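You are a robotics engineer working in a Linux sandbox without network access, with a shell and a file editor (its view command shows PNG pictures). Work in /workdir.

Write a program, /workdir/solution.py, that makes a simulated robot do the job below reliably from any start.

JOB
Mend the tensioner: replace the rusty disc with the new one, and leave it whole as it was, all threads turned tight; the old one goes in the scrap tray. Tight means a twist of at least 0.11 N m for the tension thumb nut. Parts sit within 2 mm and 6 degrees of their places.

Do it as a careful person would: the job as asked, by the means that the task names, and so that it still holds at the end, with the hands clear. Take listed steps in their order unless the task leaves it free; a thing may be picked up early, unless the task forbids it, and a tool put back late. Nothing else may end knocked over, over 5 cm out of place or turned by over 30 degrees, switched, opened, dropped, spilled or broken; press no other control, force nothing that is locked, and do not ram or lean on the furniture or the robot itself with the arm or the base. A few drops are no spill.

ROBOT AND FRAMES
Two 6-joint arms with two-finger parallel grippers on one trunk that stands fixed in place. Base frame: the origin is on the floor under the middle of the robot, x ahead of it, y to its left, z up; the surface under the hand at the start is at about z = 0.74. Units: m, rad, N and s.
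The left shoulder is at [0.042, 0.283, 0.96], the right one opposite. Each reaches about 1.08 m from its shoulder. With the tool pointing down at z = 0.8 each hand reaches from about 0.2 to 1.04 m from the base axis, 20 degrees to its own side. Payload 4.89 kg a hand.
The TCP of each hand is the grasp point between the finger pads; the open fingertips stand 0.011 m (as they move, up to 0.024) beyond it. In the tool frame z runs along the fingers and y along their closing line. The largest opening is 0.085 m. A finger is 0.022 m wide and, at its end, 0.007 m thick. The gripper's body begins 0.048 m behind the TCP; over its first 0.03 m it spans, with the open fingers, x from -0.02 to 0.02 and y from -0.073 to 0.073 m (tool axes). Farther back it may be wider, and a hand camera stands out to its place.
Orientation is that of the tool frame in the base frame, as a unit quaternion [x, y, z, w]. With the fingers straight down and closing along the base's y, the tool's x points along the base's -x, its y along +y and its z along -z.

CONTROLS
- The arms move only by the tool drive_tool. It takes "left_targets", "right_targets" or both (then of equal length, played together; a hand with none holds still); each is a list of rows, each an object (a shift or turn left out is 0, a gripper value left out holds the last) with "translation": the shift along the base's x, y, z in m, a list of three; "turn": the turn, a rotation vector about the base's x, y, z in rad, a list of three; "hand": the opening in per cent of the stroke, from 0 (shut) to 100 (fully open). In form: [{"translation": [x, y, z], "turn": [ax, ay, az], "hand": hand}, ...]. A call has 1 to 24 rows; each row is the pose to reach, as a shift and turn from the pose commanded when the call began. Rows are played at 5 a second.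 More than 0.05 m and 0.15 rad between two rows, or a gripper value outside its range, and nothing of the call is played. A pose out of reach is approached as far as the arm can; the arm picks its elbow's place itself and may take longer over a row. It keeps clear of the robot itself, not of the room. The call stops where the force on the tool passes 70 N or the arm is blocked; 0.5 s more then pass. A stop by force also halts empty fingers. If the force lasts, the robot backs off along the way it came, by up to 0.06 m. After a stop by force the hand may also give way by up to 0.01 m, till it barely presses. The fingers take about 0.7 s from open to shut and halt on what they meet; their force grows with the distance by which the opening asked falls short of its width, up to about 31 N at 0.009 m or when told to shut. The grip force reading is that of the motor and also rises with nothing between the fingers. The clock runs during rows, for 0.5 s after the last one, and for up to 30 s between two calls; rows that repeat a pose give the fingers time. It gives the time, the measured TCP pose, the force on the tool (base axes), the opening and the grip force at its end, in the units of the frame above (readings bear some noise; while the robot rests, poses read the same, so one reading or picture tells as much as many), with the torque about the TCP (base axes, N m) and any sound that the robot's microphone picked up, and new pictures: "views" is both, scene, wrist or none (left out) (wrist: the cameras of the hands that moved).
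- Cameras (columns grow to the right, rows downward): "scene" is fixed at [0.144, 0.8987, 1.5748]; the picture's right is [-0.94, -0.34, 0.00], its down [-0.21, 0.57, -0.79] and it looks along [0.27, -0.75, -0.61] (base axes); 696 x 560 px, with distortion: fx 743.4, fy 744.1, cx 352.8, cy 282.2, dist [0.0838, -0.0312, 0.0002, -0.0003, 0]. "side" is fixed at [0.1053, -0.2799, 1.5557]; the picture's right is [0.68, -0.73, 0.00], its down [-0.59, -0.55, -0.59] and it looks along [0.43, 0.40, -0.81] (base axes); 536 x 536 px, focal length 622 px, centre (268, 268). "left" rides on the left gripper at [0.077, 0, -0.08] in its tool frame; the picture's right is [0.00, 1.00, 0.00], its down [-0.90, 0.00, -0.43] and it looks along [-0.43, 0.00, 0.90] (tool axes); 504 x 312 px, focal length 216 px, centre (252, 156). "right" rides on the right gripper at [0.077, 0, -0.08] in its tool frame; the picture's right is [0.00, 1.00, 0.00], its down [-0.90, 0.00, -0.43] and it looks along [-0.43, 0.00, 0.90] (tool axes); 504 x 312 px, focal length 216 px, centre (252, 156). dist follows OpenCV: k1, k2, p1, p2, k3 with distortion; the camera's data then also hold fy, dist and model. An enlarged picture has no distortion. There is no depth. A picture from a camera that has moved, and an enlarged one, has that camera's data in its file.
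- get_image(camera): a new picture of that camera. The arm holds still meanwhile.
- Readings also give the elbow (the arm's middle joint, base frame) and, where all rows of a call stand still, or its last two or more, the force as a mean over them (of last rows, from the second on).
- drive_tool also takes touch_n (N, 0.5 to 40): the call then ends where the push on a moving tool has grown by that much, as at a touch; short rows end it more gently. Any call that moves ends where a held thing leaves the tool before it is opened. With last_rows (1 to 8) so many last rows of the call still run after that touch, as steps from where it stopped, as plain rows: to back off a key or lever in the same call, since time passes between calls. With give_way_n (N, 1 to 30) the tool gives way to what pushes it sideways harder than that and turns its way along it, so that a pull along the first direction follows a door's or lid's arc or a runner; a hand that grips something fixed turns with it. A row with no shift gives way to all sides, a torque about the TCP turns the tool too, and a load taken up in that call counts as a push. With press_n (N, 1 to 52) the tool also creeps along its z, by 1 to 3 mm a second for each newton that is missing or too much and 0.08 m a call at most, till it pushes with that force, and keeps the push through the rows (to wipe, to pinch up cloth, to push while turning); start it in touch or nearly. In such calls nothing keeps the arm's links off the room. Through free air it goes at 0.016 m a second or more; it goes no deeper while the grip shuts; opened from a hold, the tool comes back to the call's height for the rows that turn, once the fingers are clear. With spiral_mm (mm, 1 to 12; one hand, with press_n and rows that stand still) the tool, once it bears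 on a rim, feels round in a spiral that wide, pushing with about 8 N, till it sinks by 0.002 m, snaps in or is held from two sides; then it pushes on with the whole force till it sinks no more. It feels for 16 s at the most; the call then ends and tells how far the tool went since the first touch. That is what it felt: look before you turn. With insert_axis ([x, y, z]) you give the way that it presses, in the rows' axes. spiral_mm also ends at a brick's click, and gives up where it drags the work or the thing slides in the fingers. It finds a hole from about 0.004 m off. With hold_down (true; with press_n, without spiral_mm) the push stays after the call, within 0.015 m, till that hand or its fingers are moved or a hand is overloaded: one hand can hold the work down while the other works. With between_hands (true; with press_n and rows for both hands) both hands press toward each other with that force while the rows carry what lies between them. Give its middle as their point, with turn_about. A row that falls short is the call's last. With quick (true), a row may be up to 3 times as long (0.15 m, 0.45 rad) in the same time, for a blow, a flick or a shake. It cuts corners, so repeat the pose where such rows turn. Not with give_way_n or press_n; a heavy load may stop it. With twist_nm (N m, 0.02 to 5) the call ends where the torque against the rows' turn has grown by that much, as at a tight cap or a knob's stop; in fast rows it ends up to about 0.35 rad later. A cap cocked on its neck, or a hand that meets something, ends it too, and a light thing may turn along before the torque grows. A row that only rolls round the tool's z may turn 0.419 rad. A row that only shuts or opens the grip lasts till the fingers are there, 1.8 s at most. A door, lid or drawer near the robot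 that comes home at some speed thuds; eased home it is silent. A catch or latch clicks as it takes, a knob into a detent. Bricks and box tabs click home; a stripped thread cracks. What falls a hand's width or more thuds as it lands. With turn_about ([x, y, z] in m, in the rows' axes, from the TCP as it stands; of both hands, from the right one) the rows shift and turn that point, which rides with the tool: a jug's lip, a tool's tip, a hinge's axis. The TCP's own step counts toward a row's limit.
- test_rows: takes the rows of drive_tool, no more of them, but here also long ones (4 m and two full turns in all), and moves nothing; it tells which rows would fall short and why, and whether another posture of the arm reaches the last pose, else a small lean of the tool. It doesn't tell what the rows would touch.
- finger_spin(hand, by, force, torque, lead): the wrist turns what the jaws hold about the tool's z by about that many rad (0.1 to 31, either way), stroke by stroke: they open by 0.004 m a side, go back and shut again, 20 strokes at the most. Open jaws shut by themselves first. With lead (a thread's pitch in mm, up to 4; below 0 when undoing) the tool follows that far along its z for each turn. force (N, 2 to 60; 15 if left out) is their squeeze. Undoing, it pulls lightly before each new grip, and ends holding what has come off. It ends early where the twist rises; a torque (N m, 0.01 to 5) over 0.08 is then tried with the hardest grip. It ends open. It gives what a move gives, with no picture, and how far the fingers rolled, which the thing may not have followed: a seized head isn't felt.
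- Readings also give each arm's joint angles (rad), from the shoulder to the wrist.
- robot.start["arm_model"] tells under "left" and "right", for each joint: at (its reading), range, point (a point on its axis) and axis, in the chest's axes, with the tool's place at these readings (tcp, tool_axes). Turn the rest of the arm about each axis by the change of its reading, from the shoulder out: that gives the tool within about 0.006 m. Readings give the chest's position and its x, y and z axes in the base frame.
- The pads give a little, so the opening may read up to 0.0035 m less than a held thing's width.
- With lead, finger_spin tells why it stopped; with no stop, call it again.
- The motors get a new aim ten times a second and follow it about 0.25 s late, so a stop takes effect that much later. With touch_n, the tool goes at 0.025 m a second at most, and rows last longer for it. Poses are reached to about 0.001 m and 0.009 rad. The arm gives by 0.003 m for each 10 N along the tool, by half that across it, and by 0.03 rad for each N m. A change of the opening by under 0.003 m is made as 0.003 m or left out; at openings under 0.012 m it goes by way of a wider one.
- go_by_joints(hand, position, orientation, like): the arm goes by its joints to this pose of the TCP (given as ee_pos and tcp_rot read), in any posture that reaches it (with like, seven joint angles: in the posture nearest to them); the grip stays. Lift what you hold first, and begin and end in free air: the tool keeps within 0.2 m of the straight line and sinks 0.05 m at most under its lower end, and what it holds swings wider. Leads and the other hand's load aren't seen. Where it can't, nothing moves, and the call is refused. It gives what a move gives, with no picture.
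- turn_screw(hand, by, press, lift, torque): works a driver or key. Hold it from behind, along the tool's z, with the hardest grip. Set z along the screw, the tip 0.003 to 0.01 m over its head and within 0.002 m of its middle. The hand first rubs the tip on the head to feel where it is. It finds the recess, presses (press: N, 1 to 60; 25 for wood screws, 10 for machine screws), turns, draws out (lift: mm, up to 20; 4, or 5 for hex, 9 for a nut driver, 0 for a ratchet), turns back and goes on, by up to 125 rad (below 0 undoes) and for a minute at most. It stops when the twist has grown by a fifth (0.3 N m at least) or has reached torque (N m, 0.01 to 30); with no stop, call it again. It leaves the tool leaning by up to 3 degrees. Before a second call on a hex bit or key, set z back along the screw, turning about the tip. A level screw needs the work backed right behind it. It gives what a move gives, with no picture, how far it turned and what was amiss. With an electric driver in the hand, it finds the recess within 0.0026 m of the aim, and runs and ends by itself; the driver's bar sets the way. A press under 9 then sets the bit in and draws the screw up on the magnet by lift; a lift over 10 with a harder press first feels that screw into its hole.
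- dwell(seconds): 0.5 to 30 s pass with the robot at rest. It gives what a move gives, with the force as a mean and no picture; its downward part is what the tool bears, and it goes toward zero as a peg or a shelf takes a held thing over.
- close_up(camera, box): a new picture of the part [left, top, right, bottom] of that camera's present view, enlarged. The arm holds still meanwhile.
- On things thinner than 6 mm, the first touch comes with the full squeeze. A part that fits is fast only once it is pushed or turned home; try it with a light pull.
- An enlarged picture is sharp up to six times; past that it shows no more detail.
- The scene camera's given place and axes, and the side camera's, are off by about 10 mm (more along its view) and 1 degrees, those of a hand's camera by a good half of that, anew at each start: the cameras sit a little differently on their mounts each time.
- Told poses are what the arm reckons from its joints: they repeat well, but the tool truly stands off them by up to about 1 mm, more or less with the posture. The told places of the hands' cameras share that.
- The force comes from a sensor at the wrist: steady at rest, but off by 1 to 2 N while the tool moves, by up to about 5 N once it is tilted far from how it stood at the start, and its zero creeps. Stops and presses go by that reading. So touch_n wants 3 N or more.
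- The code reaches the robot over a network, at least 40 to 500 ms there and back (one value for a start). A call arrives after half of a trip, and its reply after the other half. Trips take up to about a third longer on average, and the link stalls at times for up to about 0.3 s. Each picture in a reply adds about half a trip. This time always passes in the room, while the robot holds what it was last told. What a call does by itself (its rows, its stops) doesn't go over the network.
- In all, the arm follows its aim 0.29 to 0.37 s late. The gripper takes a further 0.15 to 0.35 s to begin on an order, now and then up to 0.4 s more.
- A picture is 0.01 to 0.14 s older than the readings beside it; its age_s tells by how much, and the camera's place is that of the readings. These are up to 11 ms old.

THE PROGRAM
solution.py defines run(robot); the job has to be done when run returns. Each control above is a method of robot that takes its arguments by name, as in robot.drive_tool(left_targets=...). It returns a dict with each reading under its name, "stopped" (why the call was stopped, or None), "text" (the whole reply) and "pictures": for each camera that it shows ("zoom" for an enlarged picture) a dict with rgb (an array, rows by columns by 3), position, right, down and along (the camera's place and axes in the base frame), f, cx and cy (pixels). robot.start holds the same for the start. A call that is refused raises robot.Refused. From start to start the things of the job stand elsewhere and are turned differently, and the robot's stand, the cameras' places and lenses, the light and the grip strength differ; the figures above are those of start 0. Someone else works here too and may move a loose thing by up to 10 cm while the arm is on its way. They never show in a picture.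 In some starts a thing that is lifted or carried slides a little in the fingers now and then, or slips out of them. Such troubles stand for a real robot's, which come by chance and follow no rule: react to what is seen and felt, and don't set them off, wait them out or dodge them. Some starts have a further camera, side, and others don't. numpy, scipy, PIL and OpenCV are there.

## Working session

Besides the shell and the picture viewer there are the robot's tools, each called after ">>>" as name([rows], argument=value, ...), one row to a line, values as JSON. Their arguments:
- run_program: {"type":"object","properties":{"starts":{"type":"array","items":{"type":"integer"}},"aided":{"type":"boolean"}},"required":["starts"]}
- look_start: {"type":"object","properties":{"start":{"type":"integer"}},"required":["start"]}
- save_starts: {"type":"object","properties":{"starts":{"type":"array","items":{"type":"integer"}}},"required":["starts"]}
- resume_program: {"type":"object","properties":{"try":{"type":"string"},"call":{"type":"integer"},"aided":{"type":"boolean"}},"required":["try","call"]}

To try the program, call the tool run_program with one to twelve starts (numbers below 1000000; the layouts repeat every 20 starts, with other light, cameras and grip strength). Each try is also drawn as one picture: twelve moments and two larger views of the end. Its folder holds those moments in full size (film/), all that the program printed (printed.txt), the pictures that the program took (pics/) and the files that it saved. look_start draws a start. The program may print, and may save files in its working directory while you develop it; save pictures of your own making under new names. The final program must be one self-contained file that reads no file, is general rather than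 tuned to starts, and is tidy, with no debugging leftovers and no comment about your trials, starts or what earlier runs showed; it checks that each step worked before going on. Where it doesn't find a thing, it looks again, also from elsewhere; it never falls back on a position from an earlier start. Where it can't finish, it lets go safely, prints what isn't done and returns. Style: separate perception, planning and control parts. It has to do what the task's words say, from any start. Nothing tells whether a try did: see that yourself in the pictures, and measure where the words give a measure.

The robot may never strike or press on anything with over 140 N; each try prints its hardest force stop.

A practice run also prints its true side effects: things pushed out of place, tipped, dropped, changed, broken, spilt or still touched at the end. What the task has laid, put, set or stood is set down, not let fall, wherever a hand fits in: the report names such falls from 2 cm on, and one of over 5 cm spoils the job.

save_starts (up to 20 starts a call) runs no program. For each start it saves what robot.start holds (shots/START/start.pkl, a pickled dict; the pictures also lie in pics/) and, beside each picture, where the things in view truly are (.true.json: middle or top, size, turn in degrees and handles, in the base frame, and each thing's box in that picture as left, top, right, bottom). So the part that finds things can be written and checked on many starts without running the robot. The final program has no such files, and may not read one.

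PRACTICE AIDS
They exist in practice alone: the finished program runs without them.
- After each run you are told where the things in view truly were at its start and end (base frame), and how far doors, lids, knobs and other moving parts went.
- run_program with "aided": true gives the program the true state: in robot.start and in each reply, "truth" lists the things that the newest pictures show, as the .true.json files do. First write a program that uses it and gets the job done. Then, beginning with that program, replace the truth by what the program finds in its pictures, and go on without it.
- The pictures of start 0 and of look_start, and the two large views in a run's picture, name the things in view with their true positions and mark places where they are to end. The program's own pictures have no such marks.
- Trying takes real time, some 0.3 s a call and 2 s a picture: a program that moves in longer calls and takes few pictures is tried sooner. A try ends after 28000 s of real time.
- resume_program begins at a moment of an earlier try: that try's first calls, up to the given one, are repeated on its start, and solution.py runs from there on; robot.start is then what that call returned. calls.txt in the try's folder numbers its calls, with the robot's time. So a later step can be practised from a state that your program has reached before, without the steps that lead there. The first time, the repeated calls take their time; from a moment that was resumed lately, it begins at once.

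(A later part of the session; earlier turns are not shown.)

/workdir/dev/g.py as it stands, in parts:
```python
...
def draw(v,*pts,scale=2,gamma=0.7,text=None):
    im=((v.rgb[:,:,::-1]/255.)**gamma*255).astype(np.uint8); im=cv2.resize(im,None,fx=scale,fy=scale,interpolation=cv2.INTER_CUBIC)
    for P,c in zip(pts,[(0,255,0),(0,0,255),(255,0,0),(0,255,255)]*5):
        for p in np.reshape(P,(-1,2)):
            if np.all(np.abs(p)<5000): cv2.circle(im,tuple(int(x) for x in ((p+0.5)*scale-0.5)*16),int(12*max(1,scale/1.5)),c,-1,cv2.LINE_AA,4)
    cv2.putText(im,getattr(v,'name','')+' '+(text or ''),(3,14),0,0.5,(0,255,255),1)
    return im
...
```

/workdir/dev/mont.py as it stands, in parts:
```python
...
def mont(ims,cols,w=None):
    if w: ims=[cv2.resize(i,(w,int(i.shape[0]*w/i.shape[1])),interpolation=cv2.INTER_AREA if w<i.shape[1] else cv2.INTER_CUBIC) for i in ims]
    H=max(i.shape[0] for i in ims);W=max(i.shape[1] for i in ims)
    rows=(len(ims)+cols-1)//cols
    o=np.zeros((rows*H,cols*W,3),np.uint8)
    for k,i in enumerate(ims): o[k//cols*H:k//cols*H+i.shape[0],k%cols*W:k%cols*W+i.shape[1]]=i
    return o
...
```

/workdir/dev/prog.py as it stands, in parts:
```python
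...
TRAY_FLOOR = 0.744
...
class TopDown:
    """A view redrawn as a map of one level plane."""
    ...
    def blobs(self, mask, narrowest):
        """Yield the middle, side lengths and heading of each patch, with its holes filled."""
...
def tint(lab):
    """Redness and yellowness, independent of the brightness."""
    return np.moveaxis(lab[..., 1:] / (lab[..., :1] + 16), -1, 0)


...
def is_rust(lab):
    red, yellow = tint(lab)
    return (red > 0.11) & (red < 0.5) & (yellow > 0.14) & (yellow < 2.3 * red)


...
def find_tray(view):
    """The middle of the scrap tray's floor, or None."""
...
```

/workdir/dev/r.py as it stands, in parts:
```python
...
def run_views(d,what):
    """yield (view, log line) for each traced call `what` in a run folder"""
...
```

>>> run_program(starts=[20,31,26,33,38,44])

```text
start 20: the program ran to its end; ended at 512 s after 292 calls; force stops 0; side effects: none; picture: runs/014_start20/film.png
truly, at the start (base frame, m): disc middle [0.458, 0.129, 0.764], turned -110.0 degrees; disc middle [0.565, 0.014, 0.783], turned -90.0 degrees; release washer middle [0.565, 0.014, 0.788], turned -90.0 degrees; tension spring middle [0.565, 0.014, 0.8], turned -90.0 degrees; disc middle [0.565, -0.054, 0.778], turned -90.0 degrees; disc middle [0.565, -0.054, 0.783], turned -90.0 degrees; release washer middle [0.565, -0.054, 0.788], turned -90.0 degrees; tension spring middle [0.565, -0.054, 0.8], turned -90.0 degrees; tension thumb nut middle [0.565, 0.014, 0.816], turned -90.0 degrees; tension thumb nut middle [0.565, -0.054, 0.816], turned -90.0 degrees; rusty disc middle [0.565, 0.014, 0.778], turned -90.0 degrees; scrap tray top [0.442, -0.093, 0.744], turned 179.0 degrees; die spring middle [0.605, -0.365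, 0.762], turned -90.0 degrees; eyelet anvil middle [0.51, -0.335, 0.76], turned -90.0 degrees; hook anvil middle [0.51, -0.375, 0.76], turned -90.0 degrees; peg block middle [0.496, 0.164, 0.755], turned -110.0 degrees
truly, at the end (base frame, m): disc middle [0.565, 0.014, 0.778], turned -137.0 degrees; disc middle [0.565, 0.014, 0.783], turned -113.0 degrees; release washer middle [0.565, 0.014, 0.788], turned -91.0 degrees; tension spring middle [0.565, 0.014, 0.8], turned -90.0 degrees; disc middle [0.565, -0.054, 0.778], turned -90.0 degrees; disc middle [0.565, -0.054, 0.783], turned -90.0 degrees; release washer middle [0.565, -0.054, 0.788], turned -90.0 degrees; tension spring middle [0.565, -0.054, 0.8], turned -90.0 degrees; tension thumb nut middle [0.565, 0.014, 0.816], turned 2.0 degrees; tension thumb nut middle [0.565, -0.054, 0.816], turned -90.0 degrees; rusty disc middle [0.443, -0.093, 0.746], turned -90.0 degrees; scrap tray top [0.442, -0.093, 0.744], turned 179.0 degrees; peg block middle [0.496, 0.164, 0.755], turned -109.0 degrees; eyelet anvil middle [0.51, -0.455, 0.76], turned -90.0 degrees; scrap tray middle [0.442, -0.093, 0.751], turned 179.0 degrees; eyelet anvil middle [0.51, -0.415, 0.76], turned -90.0 degrees
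The tensioner is mended and the rusty disc lies in the scrap tray.
calls 292 sim 512.0 real 669

start 31: the program ran to its end; ended at 518 s after 309 calls; force stops 0; side effects: none; picture: runs/014_start31/film.png
truly, at the start (base frame, m): disc middle [0.496, 0.188, 0.764], turned -106.0 degrees; disc middle [0.565, 0.064, 0.783], turned -90.0 degrees; release washer middle [0.565, 0.064, 0.788], turned -90.0 degrees; tension spring middle [0.565, 0.064, 0.8], turned -90.0 degrees; disc middle [0.565, -0.004, 0.778], turned -90.0 degrees; disc middle [0.565, -0.004, 0.783], turned -90.0 degrees; release washer middle [0.565, -0.004, 0.788], turned -90.0 degrees; tension spring middle [0.565, -0.004, 0.8], turned -90.0 degrees; tension thumb nut middle [0.565, 0.064, 0.816], turned -90.0 degrees; tension thumb nut middle [0.565, -0.004, 0.816], turned -90.0 degrees; rusty disc middle [0.565, 0.064, 0.778], turned -90.0 degrees; scrap tray top [0.532, -0.155, 0.744], turned 132.0 degrees; die spring middle [0.605, -0.315, 0.762], turned -90.0 degrees; peg block middle [0.532, 0.225, 0.755], turned -106.0 degrees; eyelet anvil middle [0.51, -0.285, 0.76], turned -90.0 degrees; scrap tray middle [0.532, -0.155, 0.751], turned 132.0 degrees
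truly, at the end (base frame, m): disc middle [0.565, 0.064, 0.778], turned -136.0 degrees; disc middle [0.565, 0.064, 0.783], turned -90.0 degrees; release washer middle [0.564, 0.064, 0.788], turned -90.0 degrees; tension spring middle [0.565, 0.064, 0.8], turned -112.0 degrees; disc middle [0.565, -0.004, 0.778], turned -90.0 degrees; disc middle [0.565, -0.004, 0.783], turned -90.0 degrees; release washer middle [0.565, -0.004, 0.788], turned -90.0 degrees; tension spring middle [0.565, -0.004, 0.8], turned -90.0 degrees; tension thumb nut middle [0.565, 0.064, 0.816], turned 5.0 degrees; tension thumb nut middle [0.565, -0.004, 0.816], turned -90.0 degrees; rusty disc middle [0.532, -0.155, 0.746], turned -90.0 degrees; scrap tray top [0.532, -0.155, 0.744], turned 132.0 degrees; eyelet anvil middle [0.51, -0.405, 0.76], turned -90.0 degrees; peg block middle [0.532, 0.224, 0.755], turned -106.0 degrees; eyelet anvil middle [0.51, -0.365, 0.76], turned -90.0 degrees; scrap tray middle [0.532, -0.155, 0.751], turned 132.0 degrees
The tensioner is mended and the rusty disc lies in the scrap tray.
calls 309 sim 517.7 real 682

start 26: the program ran to its end; ended at 534 s after 278 calls; force stops 0; side effects: none; picture: runs/014_start26/film.png
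truly, at the start (base frame, m): disc middle [0.441, 0.159, 0.764], turned -105.0 degrees; disc middle [0.565, 0.064, 0.783], turned -90.0 degrees; release washer middle [0.565, 0.064, 0.788], turned -90.0 degrees; tension spring middle [0.565, 0.064, 0.8], turned -90.0 degrees; disc middle [0.565, -0.004, 0.778], turned -90.0 degrees; disc middle [0.565, -0.004, 0.783], turned -90.0 degrees; release washer middle [0.565, -0.004, 0.788], turned -90.0 degrees; tension spring middle [0.565, -0.004, 0.8], turned -90.0 degrees; tension thumb nut middle [0.565, 0.064, 0.816], turned -90.0 degrees; tension thumb nut middle [0.565, -0.004, 0.816], turned -90.0 degrees; rusty disc middle [0.565, 0.064, 0.778], turned -90.0 degrees; scrap tray top [0.471, -0.16, 0.744], turned -57.0 degrees; die spring middle [0.605, -0.315, 0.762], turned -90.0 degrees; eyelet anvil middle [0.51, -0.285, 0.76], turned -90.0 degrees; scrap tray middle [0.471, -0.16, 0.751], turned -57.0 degrees; hook anvil middle [0.51, -0.325, 0.76], turned -90.0 degrees
truly, at the end (base frame, m): disc middle [0.565, 0.064, 0.778], turned -136.0 degrees; disc middle [0.565, 0.064, 0.783], turned -71.0 degrees; release washer middle [0.565, 0.064, 0.788], turned -90.0 degrees; tension spring middle [0.565, 0.064, 0.8], turned -90.0 degrees; disc middle [0.565, -0.004, 0.778], turned -90.0 degrees; disc middle [0.565, -0.004, 0.783], turned -90.0 degrees; release washer middle [0.565, -0.004, 0.788], turned -90.0 degrees; tension spring middle [0.565, -0.004, 0.8], turned -90.0 degrees; tension thumb nut middle [0.565, 0.064, 0.816], turned 65.0 degrees; tension thumb nut middle [0.565, -0.004, 0.816], turned -90.0 degrees; rusty disc middle [0.471, -0.16, 0.746], turned -90.0 degrees; scrap tray top [0.471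, -0.16, 0.744], turned -57.0 degrees; peg block middle [0.474, 0.201, 0.755], turned -105.0 degrees; eyelet anvil middle [0.51, -0.405, 0.76], turned -90.0 degrees; eyelet anvil middle [0.51, -0.365, 0.76], turned -90.0 degrees; scrap tray middle [0.471, -0.16, 0.751], turned -57.0 degrees
The tensioner is mended and the rusty disc lies in the scrap tray.
calls 278 sim 534.1 real 695

start 33: the program ran to its end; ended at 495 s after 278 calls; force stops 1, the hardest at 70 N; side effects: none; picture: runs/014_start33/film.png
truly, at the start (base frame, m): disc middle [0.677, 0.209, 0.764], turned -82.0 degrees; disc middle [0.615, 0.114, 0.783], turned -90.0 degrees; release washer middle [0.615, 0.114, 0.788], turned -90.0 degrees; tension spring middle [0.615, 0.114, 0.8], turned -90.0 degrees; disc middle [0.615, 0.046, 0.778], turned -90.0 degrees; disc middle [0.615, 0.046, 0.783], turned -90.0 degrees; release washer middle [0.615, 0.046, 0.788], turned -90.0 degrees; tension spring middle [0.615, 0.046, 0.8], turned -90.0 degrees; tension thumb nut middle [0.615, 0.114, 0.816], turned -90.0 degrees; tension thumb nut middle [0.615, 0.046, 0.816], turned -90.0 degrees; rusty disc middle [0.615, 0.114, 0.778], turned -90.0 degrees; scrap tray top [0.539, -0.092, 0.744], turned -103.0 degrees; eyelet anvil middle [0.56, -0.235, 0.76], turned -90.0 degrees; scrap tray middle [0.539, -0.092, 0.751], turned -103.0 degrees; hook anvil middle [0.56, -0.275, 0.76], turned -90.0 degrees; die spring middle [0.655, -0.265, 0.762], turned -90.0 degrees
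truly, at the end (base frame, m): disc middle [0.615, 0.114, 0.778], turned -43.0 degrees; disc middle [0.615, 0.114, 0.783], turned -101.0 degrees; release washer middle [0.615, 0.114, 0.788], turned -91.0 degrees; tension spring middle [0.615, 0.114, 0.8], turned -64.0 degrees; disc middle [0.615, 0.046, 0.778], turned -90.0 degrees; disc middle [0.615, 0.046, 0.783], turned -90.0 degrees; release washer middle [0.615, 0.046, 0.788], turned -90.0 degrees; tension spring middle [0.615, 0.046, 0.8], turned -90.0 degrees; tension thumb nut middle [0.615, 0.114, 0.816], turned 13.0 degrees; tension thumb nut middle [0.615, 0.046, 0.816], turned -90.0 degrees; rusty disc middle [0.541, -0.093, 0.746], turned -90.0 degrees; scrap tray top [0.539, -0.092, 0.744], turned -103.0 degrees; scrap tray middle [0.539, -0.092, 0.751], turned -103.0 degrees; eyelet anvil middle [0.56, -0.355, 0.76], turned -90.0 degrees; hook punch middle [0.56, -0.705, 0.768], turned -90.0 degrees; eyelet anvil middle [0.56, -0.315, 0.76], turned -90.0 degrees
The tensioner is mended and the rusty disc lies in the scrap tray.
calls 278 sim 495.1 real 635

start 38: the program ran to its end; ended at 606 s after 280 calls; force stops 0; side effects: none; picture: runs/014_start38/film.png
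truly, at the start (base frame, m): disc middle [0.396, 0.163, 0.764], turned -109.0 degrees; disc middle [0.565, 0.064, 0.783], turned -90.0 degrees; release washer middle [0.565, 0.064, 0.788], turned -90.0 degrees; tension spring middle [0.565, 0.064, 0.8], turned -90.0 degrees; disc middle [0.565, -0.004, 0.778], turned -90.0 degrees; disc middle [0.565, -0.004, 0.783], turned -90.0 degrees; release washer middle [0.565, -0.004, 0.788], turned -90.0 degrees; tension spring middle [0.565, -0.004, 0.8], turned -90.0 degrees; tension thumb nut middle [0.565, 0.064, 0.816], turned -90.0 degrees; tension thumb nut middle [0.565, -0.004, 0.816], turned -90.0 degrees; rusty disc middle [0.565, 0.064, 0.778], turned -90.0 degrees; scrap tray top [0.455, -0.132, 0.744], turned -103.0 degrees; scrap tray middle [0.455, -0.132, 0.751], turned -103.0 degrees; eyelet anvil middle [0.51, -0.285, 0.76], turned -90.0 degrees; hook anvil middle [0.51, -0.325, 0.76], turned -90.0 degrees; die spring middle [0.605, -0.315, 0.762], turned -90.0 degrees
truly, at the end (base frame, m): disc middle [0.565, 0.064, 0.778], turned -135.0 degrees; disc middle [0.565, 0.064, 0.783], turned -106.0 degrees; release washer middle [0.565, 0.063, 0.788], turned -89.0 degrees; tension spring middle [0.564, 0.064, 0.8], turned -84.0 degrees; disc middle [0.565, -0.004, 0.778], turned -90.0 degrees; disc middle [0.565, -0.004, 0.783], turned -90.0 degrees; release washer middle [0.565, -0.004, 0.788], turned -90.0 degrees; tension spring middle [0.565, -0.004, 0.8], turned -90.0 degrees; tension thumb nut middle [0.565, 0.064, 0.816], turned -114.0 degrees; tension thumb nut middle [0.565, -0.004, 0.816], turned -90.0 degrees; rusty disc middle [0.456, -0.132, 0.746], turned -90.0 degrees; scrap tray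 top [0.455, -0.132, 0.744], turned -103.0 degrees; peg block middle [0.437, 0.198, 0.755], turned -109.0 degrees; eyelet anvil middle [0.51, -0.405, 0.76], turned -90.0 degrees; scrap tray middle [0.455, -0.132, 0.751], turned -103.0 degrees; eyelet anvil middle [0.51, -0.365, 0.76], turned -90.0 degrees
The tensioner is mended and the rusty disc lies in the scrap tray.
calls 280 sim 606.3 real 726

start 44: the program ran to its end; ended at 313 s after 161 calls; force stops 0; side effects: none; picture: runs/014_start44/film.png
truly, at the start (base frame, m): disc middle [0.474, 0.185, 0.764], turned -73.0 degrees; disc middle [0.565, 0.064, 0.783], turned -90.0 degrees; release washer middle [0.565, 0.064, 0.788], turned -90.0 degrees; tension spring middle [0.565, 0.064, 0.8], turned -90.0 degrees; disc middle [0.565, -0.004, 0.778], turned -90.0 degrees; disc middle [0.565, -0.004, 0.783], turned -90.0 degrees; release washer middle [0.565, -0.004, 0.788], turned -90.0 degrees; tension spring middle [0.565, -0.004, 0.8], turned -90.0 degrees; tension thumb nut middle [0.565, 0.064, 0.816], turned -90.0 degrees; tension thumb nut middle [0.565, -0.004, 0.816], turned -90.0 degrees; rusty disc middle [0.565, 0.064, 0.778], turned -90.0 degrees; scrap tray top [0.448, -0.032, 0.744], turned -77.0 degrees; die spring middle [0.605, -0.315, 0.762], turned -90.0 degrees; die spring middle [0.605, -0.38, 0.762], turned -90.0 degrees; eyelet anvil middle [0.51, -0.285, 0.76], turned -90.0 degrees; hook anvil middle [0.51, -0.325, 0.76], turned -90.0 degrees
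truly, at the end (base frame, m): disc middle [0.476, 0.187, 0.764], turned -73.0 degrees; disc middle [0.522, 0.201, 0.764], turned -118.0 degrees; release washer middle [0.462, 0.23, 0.765], turned -118.0 degrees; tension spring middle [0.509, 0.245, 0.771], turned -119.0 degrees; disc middle [0.565, -0.004, 0.778], turned -90.0 degrees; disc middle [0.565, -0.004, 0.783], turned -90.0 degrees; release washer middle [0.565, -0.004, 0.788], turned -90.0 degrees; tension spring middle [0.565, -0.004, 0.8], turned -90.0 degrees; tension thumb nut middle [0.45, 0.273, 0.769], turned -132.0 degrees; tension thumb nut middle [0.565, -0.004, 0.816], turned -90.0 degrees; rusty disc middle [0.448, -0.032, 0.746], turned -90.0 degrees; scrap tray top [0.448, -0.032, 0.744], turned -77.0 degrees; scrap tray middle [0.448, -0.032, 0.751], turned -77.0 degrees; eyelet anvil middle [0.51, -0.405, 0.76], turned -90.0 degrees; leaflet middle [0.758, 0.123, 0.873], turned -90.0 degrees; eyelet anvil middle [0.51, -0.365, 0.76], turned -90.0 degrees
Stopped: the rusty disc was dropped. Not done: lay the rusty disc in the scrap tray; fit the new disc; fit the upper disc; fit the washer; fit the spring; start the thumb nut on its thread; turn the thumb nut tight.
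calls 161 sim 313.1 real 374
```

```bash
cd /workdir && grep -n -B14 -A8 "past\|passed\|70" runs/014_start33/log.txt | grep -n -B14 -A8 "stopped.*[^h] *$" | grep -v "^--" | head -0; grep -n "stopped" runs/014_start33/log.txt | grep -v "touch *$" | cut -c1-330; cat > /tmp/t5.py <<'E'
import sys; sys.path.insert(0,'/workdir/dev')
from r import *
ims=[]
for d in sorted(glob.glob('runs/01[1-4]_*')):
  for v,l in run_views(d,'rusty_disc_in_tray'):
    tray=find_tray(v)
    top = TopDown(v, TRAY_FLOOR + 0.003, centre=tray, half=0.055)
    B=[(s*1000).round() for _,s,_ in top.blobs(is_rust(top.lab), 0.016)]
    mid=tint(top.lab[45:65,45:65].reshape(-1,3)); fl=tint(top.lab[20:32,45:65].reshape(-1,3))
    print(v.name,l[-5:],B,np.median(mid,1).round(2),np.median(fl,1).round(2))
    if d[-2:] in('44','38','41'): ims.append(draw(v,scale=1,gamma=1))
cv2.imwrite('dev/m1.png',mont(ims,3))
E
python3 /tmp/t5.py
```

```text
345:  #229 drive_ t352.5 [0.6147, 0.1133, 0.8329] j-1.623 w0.0243 F[-2.7, 1.2, -4.4] T0.03 {'press_n': 5, 'twist_nm': 0.08, 'turn_about': [0.00027132920689054707, 0.002768521328882931, -0.018299999999999983]} stopped in row 14 (left hand): the force on the tool passed its limit at 70 N (the readings are from after the stop) ['st
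356:  #238 drive_ t366.7 [0.6145, 0.1142, 0.8328] j2.85 w0.0243 F[0.2, 0.1, 0.1] T0.0 {'touch_n': 4} stopped in row 3 (left hand): touch ['stops so far: 1, the hardest at 70 N']
360:  #241 drive_ t378.4 [0.6144, 0.1138, 0.832] j-2.841 w0.0243 F[-0.5, 0.4, -1.5] T0.0 {'touch_n': 5} stopped in row 6 (left hand): touch ['stops so far: 1, the hardest at 70 N']
393:  #272 drive_ t486.3 [0.6151, 0.1134, 0.8473] j0.286 w0.0077 F[-0.2, 0.0, 0.4] T0.01 {'touch_n': 3} stopped in row 10 (left hand): touch ['stops so far: 1, the hardest at 70 N']
395:  #274 drive_ t489.3 [0.6151, 0.1135, 0.8469] j0.286 w0.0077 F[0.2, 0.1, 0.3] T0.02 {'touch_n': 3} stopped in row 6 (left hand): touch ['stops so far: 1, the hardest at 70 N']
20#138  True [array([30., 28.])] [0.27 0.33] [0.74 0.42]
31#138  True [array([28., 28.])] [0.26 0.35] [0.71 0.44]
26#138  True [array([29., 29.])] [0.24 0.34] [0.74 0.43]
32#138  True [array([37., 29.])] [0.31 0.37] [0.77 0.47]
33#138  True [array([29., 29.])] [0.23 0.27] [0.72 0.35]
34#138  True [array([28., 28.])] [0.27 0.33] [0.76 0.43]
35#140  True [array([28., 28.])] [0.34 0.38] [0.87 0.55]
36#138  True [array([37., 29.])] [0.29 0.35] [0.78 0.46]
37#138  True [array([30., 28.])] [0.23 0.3 ] [0.7  0.36]
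38#138  True [array([28., 28.])] [0.29 0.32] [0.77 0.42]
39#138  True [array([29., 29.])] [0.27 0.31] [0.66 0.33]
41#138  True [array([29., 28.])] [0.27 0.31] [0.72 0.38]
1006#138  True [array([29., 29.])] [0.25 0.31] [0.74 0.41]
2015#138  True [array([30., 28.])] [0.25 0.36] [0.83 0.52]
30013#138  True [array([29., 29.])] [0.27 0.36] [0.76 0.46]
400019#138  True [array([28., 28.])] [0.31 0.35] [0.71 0.39]
42#138  True [array([30., 29.])] [0.26 0.31] [0.67 0.36]
43#138  True [array([31., 28.])] [0.29 0.37] [0.77 0.47]
44#138  True [array([37., 29.])] [0.29 0.39] [0.73 0.45]
45#138  True [array([29., 28.])] [0.31 0.34] [0.78 0.45]
47#138  True [array([29., 28.])] [0.28 0.35] [0.76 0.45]
48#138  True [array([29., 28.])] [0.29 0.33] [0.74 0.41]
49#138  True [array([29., 28.])] [0.25 0.29] [0.71 0.36]
50#138  True [array([28., 28.])] [0.32 0.4 ] [0.82 0.53]
20#147  True [array([29., 29.])] [0.27 0.33] [0.74 0.41]
26#148  True [array([29., 29.])] [0.24 0.33] [0.73 0.43]
31#165  True [array([29., 28.])] [0.26 0.35] [0.69 0.44]
33#138  True [array([29., 29.])] [0.23 0.27] [0.72 0.35]
38#157  True [array([28., 28.])] [0.28 0.32] [0.77 0.42]
44#158 False [array([39., 29.])] [0.29 0.39] [0.73 0.46]
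```

View /workdir/dev/m1.png

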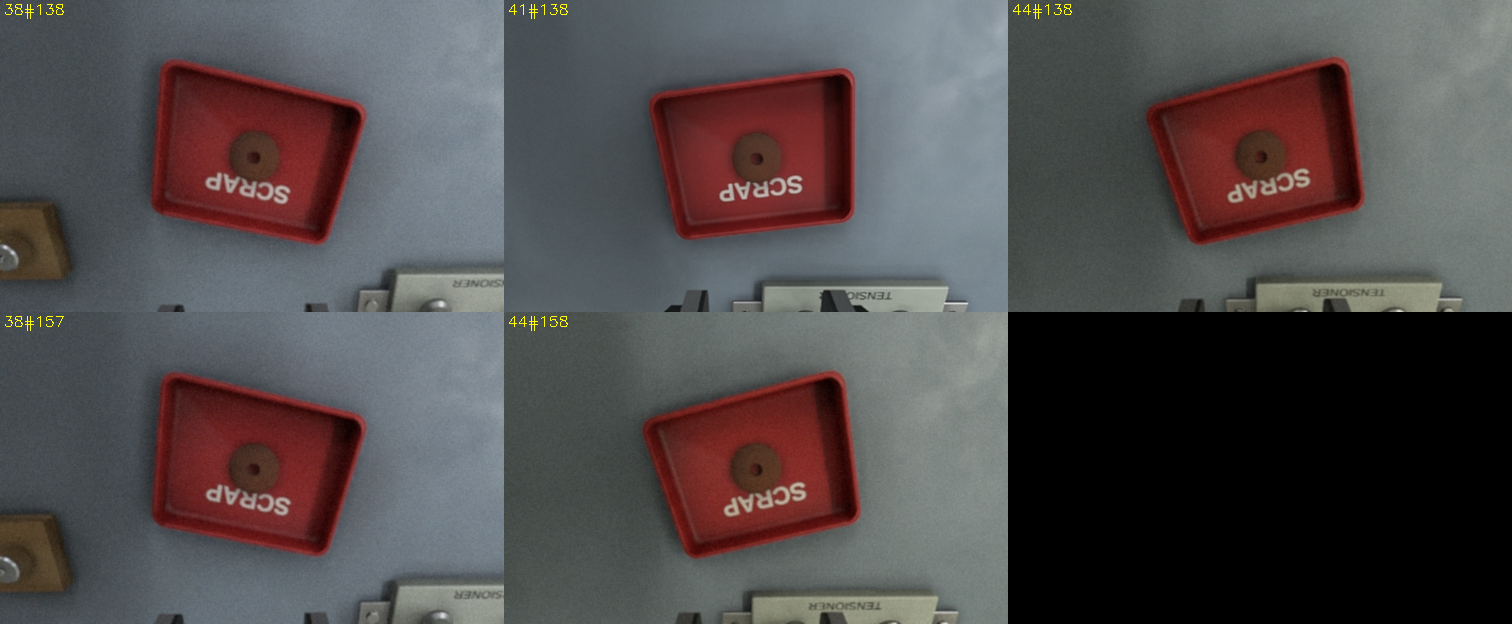

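```bash
cd /workdir && for s in 33 26 38; do echo == $s; sed -n '/take_from_peg thumb/,/start_thread/p' runs/014_start$s/log.txt | grep -v "close_ " | sed "s/'turn_about.*\]}//; s/\['stops.*//" | cut -c1-200; done;  for s in 20 31 26 33 38 44; do grep "inject\|lower\|spiral" runs/014_start$s/log.txt | sed "s/! inject//; s/\* lower//; s/.*spiral.*/SPIRAL/" | tr -d "\n(')" | tr -s ' '; echo; done
```

```text
== 33
* take_from_peg thumb nut -> None
  #222 drive_ t339.0 [0.6148, 0.1134, 0.8706] j0.293 w0.0243 F[-0.1, 0.4, 0.1] T0.0   
* measure_held thumb nut -> [([0.2, 0.0, 17.8] r[-0.0, -179.9, -0.0]) 0.7884]
! inject ('thumb nut', 'hover_over_post') [ 1.6 -0.6  2.5]
  #224 drive_ t341.3 [0.6146, 0.1131, 0.8703] j2.845 w0.0243 F[-0.2, 0.5, -0.2] T0.0   
* measure_held thumb nut -> [([0.1, 0.0, 17.8] r[0.0, 179.9, 0.0]) 0.7404]
! inject ('thumb nut', 'start_thread') [0.  2.7 2.5]
== 26
* take_from_peg thumb nut -> None
  #232 drive_ t371.1 [0.5642, 0.0637, 0.87] j0.398 w0.025 F[-0.3, 0.1, 0.3] T-0.02   
* measure_held thumb nut -> [([-0.4, 0.1, 19.9] r[-0.0, -179.4, -0.0]) 0.7847]
! inject ('thumb nut', 'hover_over_post') [ 1.  -1.7  0. ]
  #234 drive_ t373.5 [0.5643, 0.0636, 0.8698] j2.845 w0.025 F[-0.1, 0.1, -0.1] T0.01   
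* measure_held thumb nut -> [([-0.5, 0.1, 20.0] r[-0.0, -179.8, -0.0]) 0.7157]
! inject ('thumb nut', 'start_thread') [ 0.7 -3.2  0. ]
== 38
* take_from_peg thumb nut -> None
  #235 drive_ t451.0 [0.5647, 0.0638, 0.8696] j0.398 w0.0248 F[-0.5, 0.6, 0.8] T0.01   
* measure_held thumb nut -> [([-0.5, -0.1, 20.7] r[-0.0, -180.0, -0.0]) 0.7663]
! inject ('thumb nut', 'hover_over_post') [ 3.8 -0.2  2.5]
  #237 drive_ t454.3 [0.5649, 0.0639, 0.8697] j2.847 w0.0248 F[-0.3, 0.7, 0.4] T0.03   
* measure_held thumb nut -> [([-0.6, -0.1, 20.7] r[0.0, 179.5, 0.0]) 0.6944]
! inject ('thumb nut', 'start_thread') [-1.3  1.5  0. ]
 thumb nut, park [-1. -2.8 0. ] -> 0.7619 spring, park [0.5 3.3 0. ] -> 0.7689 -> 0.7617 washer, park [-1.6 -1.6 0. ] -> 0.7617 upper disc, park [1.7 0.3 2.5] -> 0.7598 new disc, hover_over_post [-1.5 2.9 0. ] -> 0.8158 -> 0.7760 upper disc, hover_over_post [ 0.8 -1.6 2.5] -> 0.8114 -> 0.7819 washer, hover_over_post [0.6 3.5 2.5] -> 0.8127 -> 0.7883 spring, hover_over_post [-2.2 0.3 0. ] -> 0.8157 -> 0.7909 thumb nut, hover_over_post [ 1.7 -2.4 2.5] thumb nut, start_thread [ 2.9 -1.2 0. ] -> 0.8159 -> 0.8149
 thumb nut, park [3.9 0.5 2.5] -> 0.7676 -> 0.7620 spring, park [2.3 3.2 2.5] -> 0.7673 -> 0.7625 washer, park [-0.3 2.4 0. ] -> 0.7618 upper disc, park [-1.2 3.3 2.5] -> 0.7672 -> 0.7618 new disc, hover_over_post [2.4 2. 2.5] -> 0.8135 -> 0.7759 upper disc, hover_over_post [2. 0.7 2.5] -> 0.8123 -> 0.7827 washer, hover_over_post [0.4 3.9 2.5] -> 0.8132 -> 0.7884 spring, hover_over_post [-1.5 -0.2 0. ] -> 0.7942 -> 0.7912 thumb nut, hover_over_post [-1.1 0.9 2.5] thumb nut, start_thread [-3.4 1.4 0. ] -> 0.8160 -> 0.8152
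 thumb nut, park [ 1.4 -2.3 0. ] -> 0.7624 spring, park [-2.9 -1.6 2.5] -> 0.7673 -> 0.7620 washer, park [ 1.3 -2. 0. ] -> 0.7621 upper disc, park [-0.9 -3. 2.5] -> 0.7603 new disc, hover_over_post [ 2.1 -1. 2.5] -> 0.8134 -> 0.7761 upper disc, hover_over_post [ 3.6 -1.2 0. ] -> 0.8156 -> 0.7817 washer, hover_over_post [ 1.6 -0.9 0. ] -> 0.7881 spring, hover_over_post [-1.8 -2.7 2.5] -> 0.8134 -> 0.7909 thumb nut, hover_over_post [ 1. -1.7 0. ] thumb nut, start_thread [ 0.7 -3.2 0. ] -> 0.8158
 thumb nut, park [0.3 2.6 0. ] -> 0.7622 spring, park [1.7 0.9 2.5] -> 0.7599 washer, park [2.8 1.1 0. ] -> 0.7619 upper disc, park [1.6 2. 2.5] -> 0.7598 new disc, hover_over_post [1.9 2.7 2.5] -> 0.8127 -> 0.7764 upper disc, hover_over_post [-1.2 -0.1 2.5] -> 0.7807 washer, hover_over_post [ 0. -3. 2.5] -> 0.8126 -> 0.7885 spring, hover_over_post [-2.8 2.7 2.5] -> 0.8138 -> 0.7911 thumb nut, hover_over_post [ 1.6 -0.6 2.5] thumb nut, start_thread [0. 2.7 2.5] -> 0.8136 -> 0.8148
 thumb nut, park [-3.6 -1.5 2.5] -> 0.7672 -> 0.7619 spring, park [2.7 2. 0. ] -> 0.7688 -> 0.7613 washer, park [2.1 0.7 0. ] -> 0.7610 upper disc, park [1.1 1.9 2.5] -> 0.7601 new disc, hover_over_post [-1.7 -0.2 2.5] -> 0.8126 -> 0.7754 upper disc, hover_over_post [1.8 0.5 0. ] -> 0.7830 washer, hover_over_post [1.2 0.4 0. ] -> 0.7866 spring, hover_over_post [0.6 1.6 2.5] -> 0.7982 -> 0.7911 thumb nut, hover_over_post [ 3.8 -0.2 2.5] thumb nut, start_thread [-1.3 1.5 0. ] -> 0.8156
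 thumb nut, park [ 1.6 -2. 0. ] -> 0.7622 spring, park [ 0.1 -3.1 0. ] -> 0.7620 washer, park [1.8 3. 0. ] -> 0.7693 -> 0.7614 upper disc, park [ 3.7 -0.9 2.5] -> 0.7676 -> 0.7623
```

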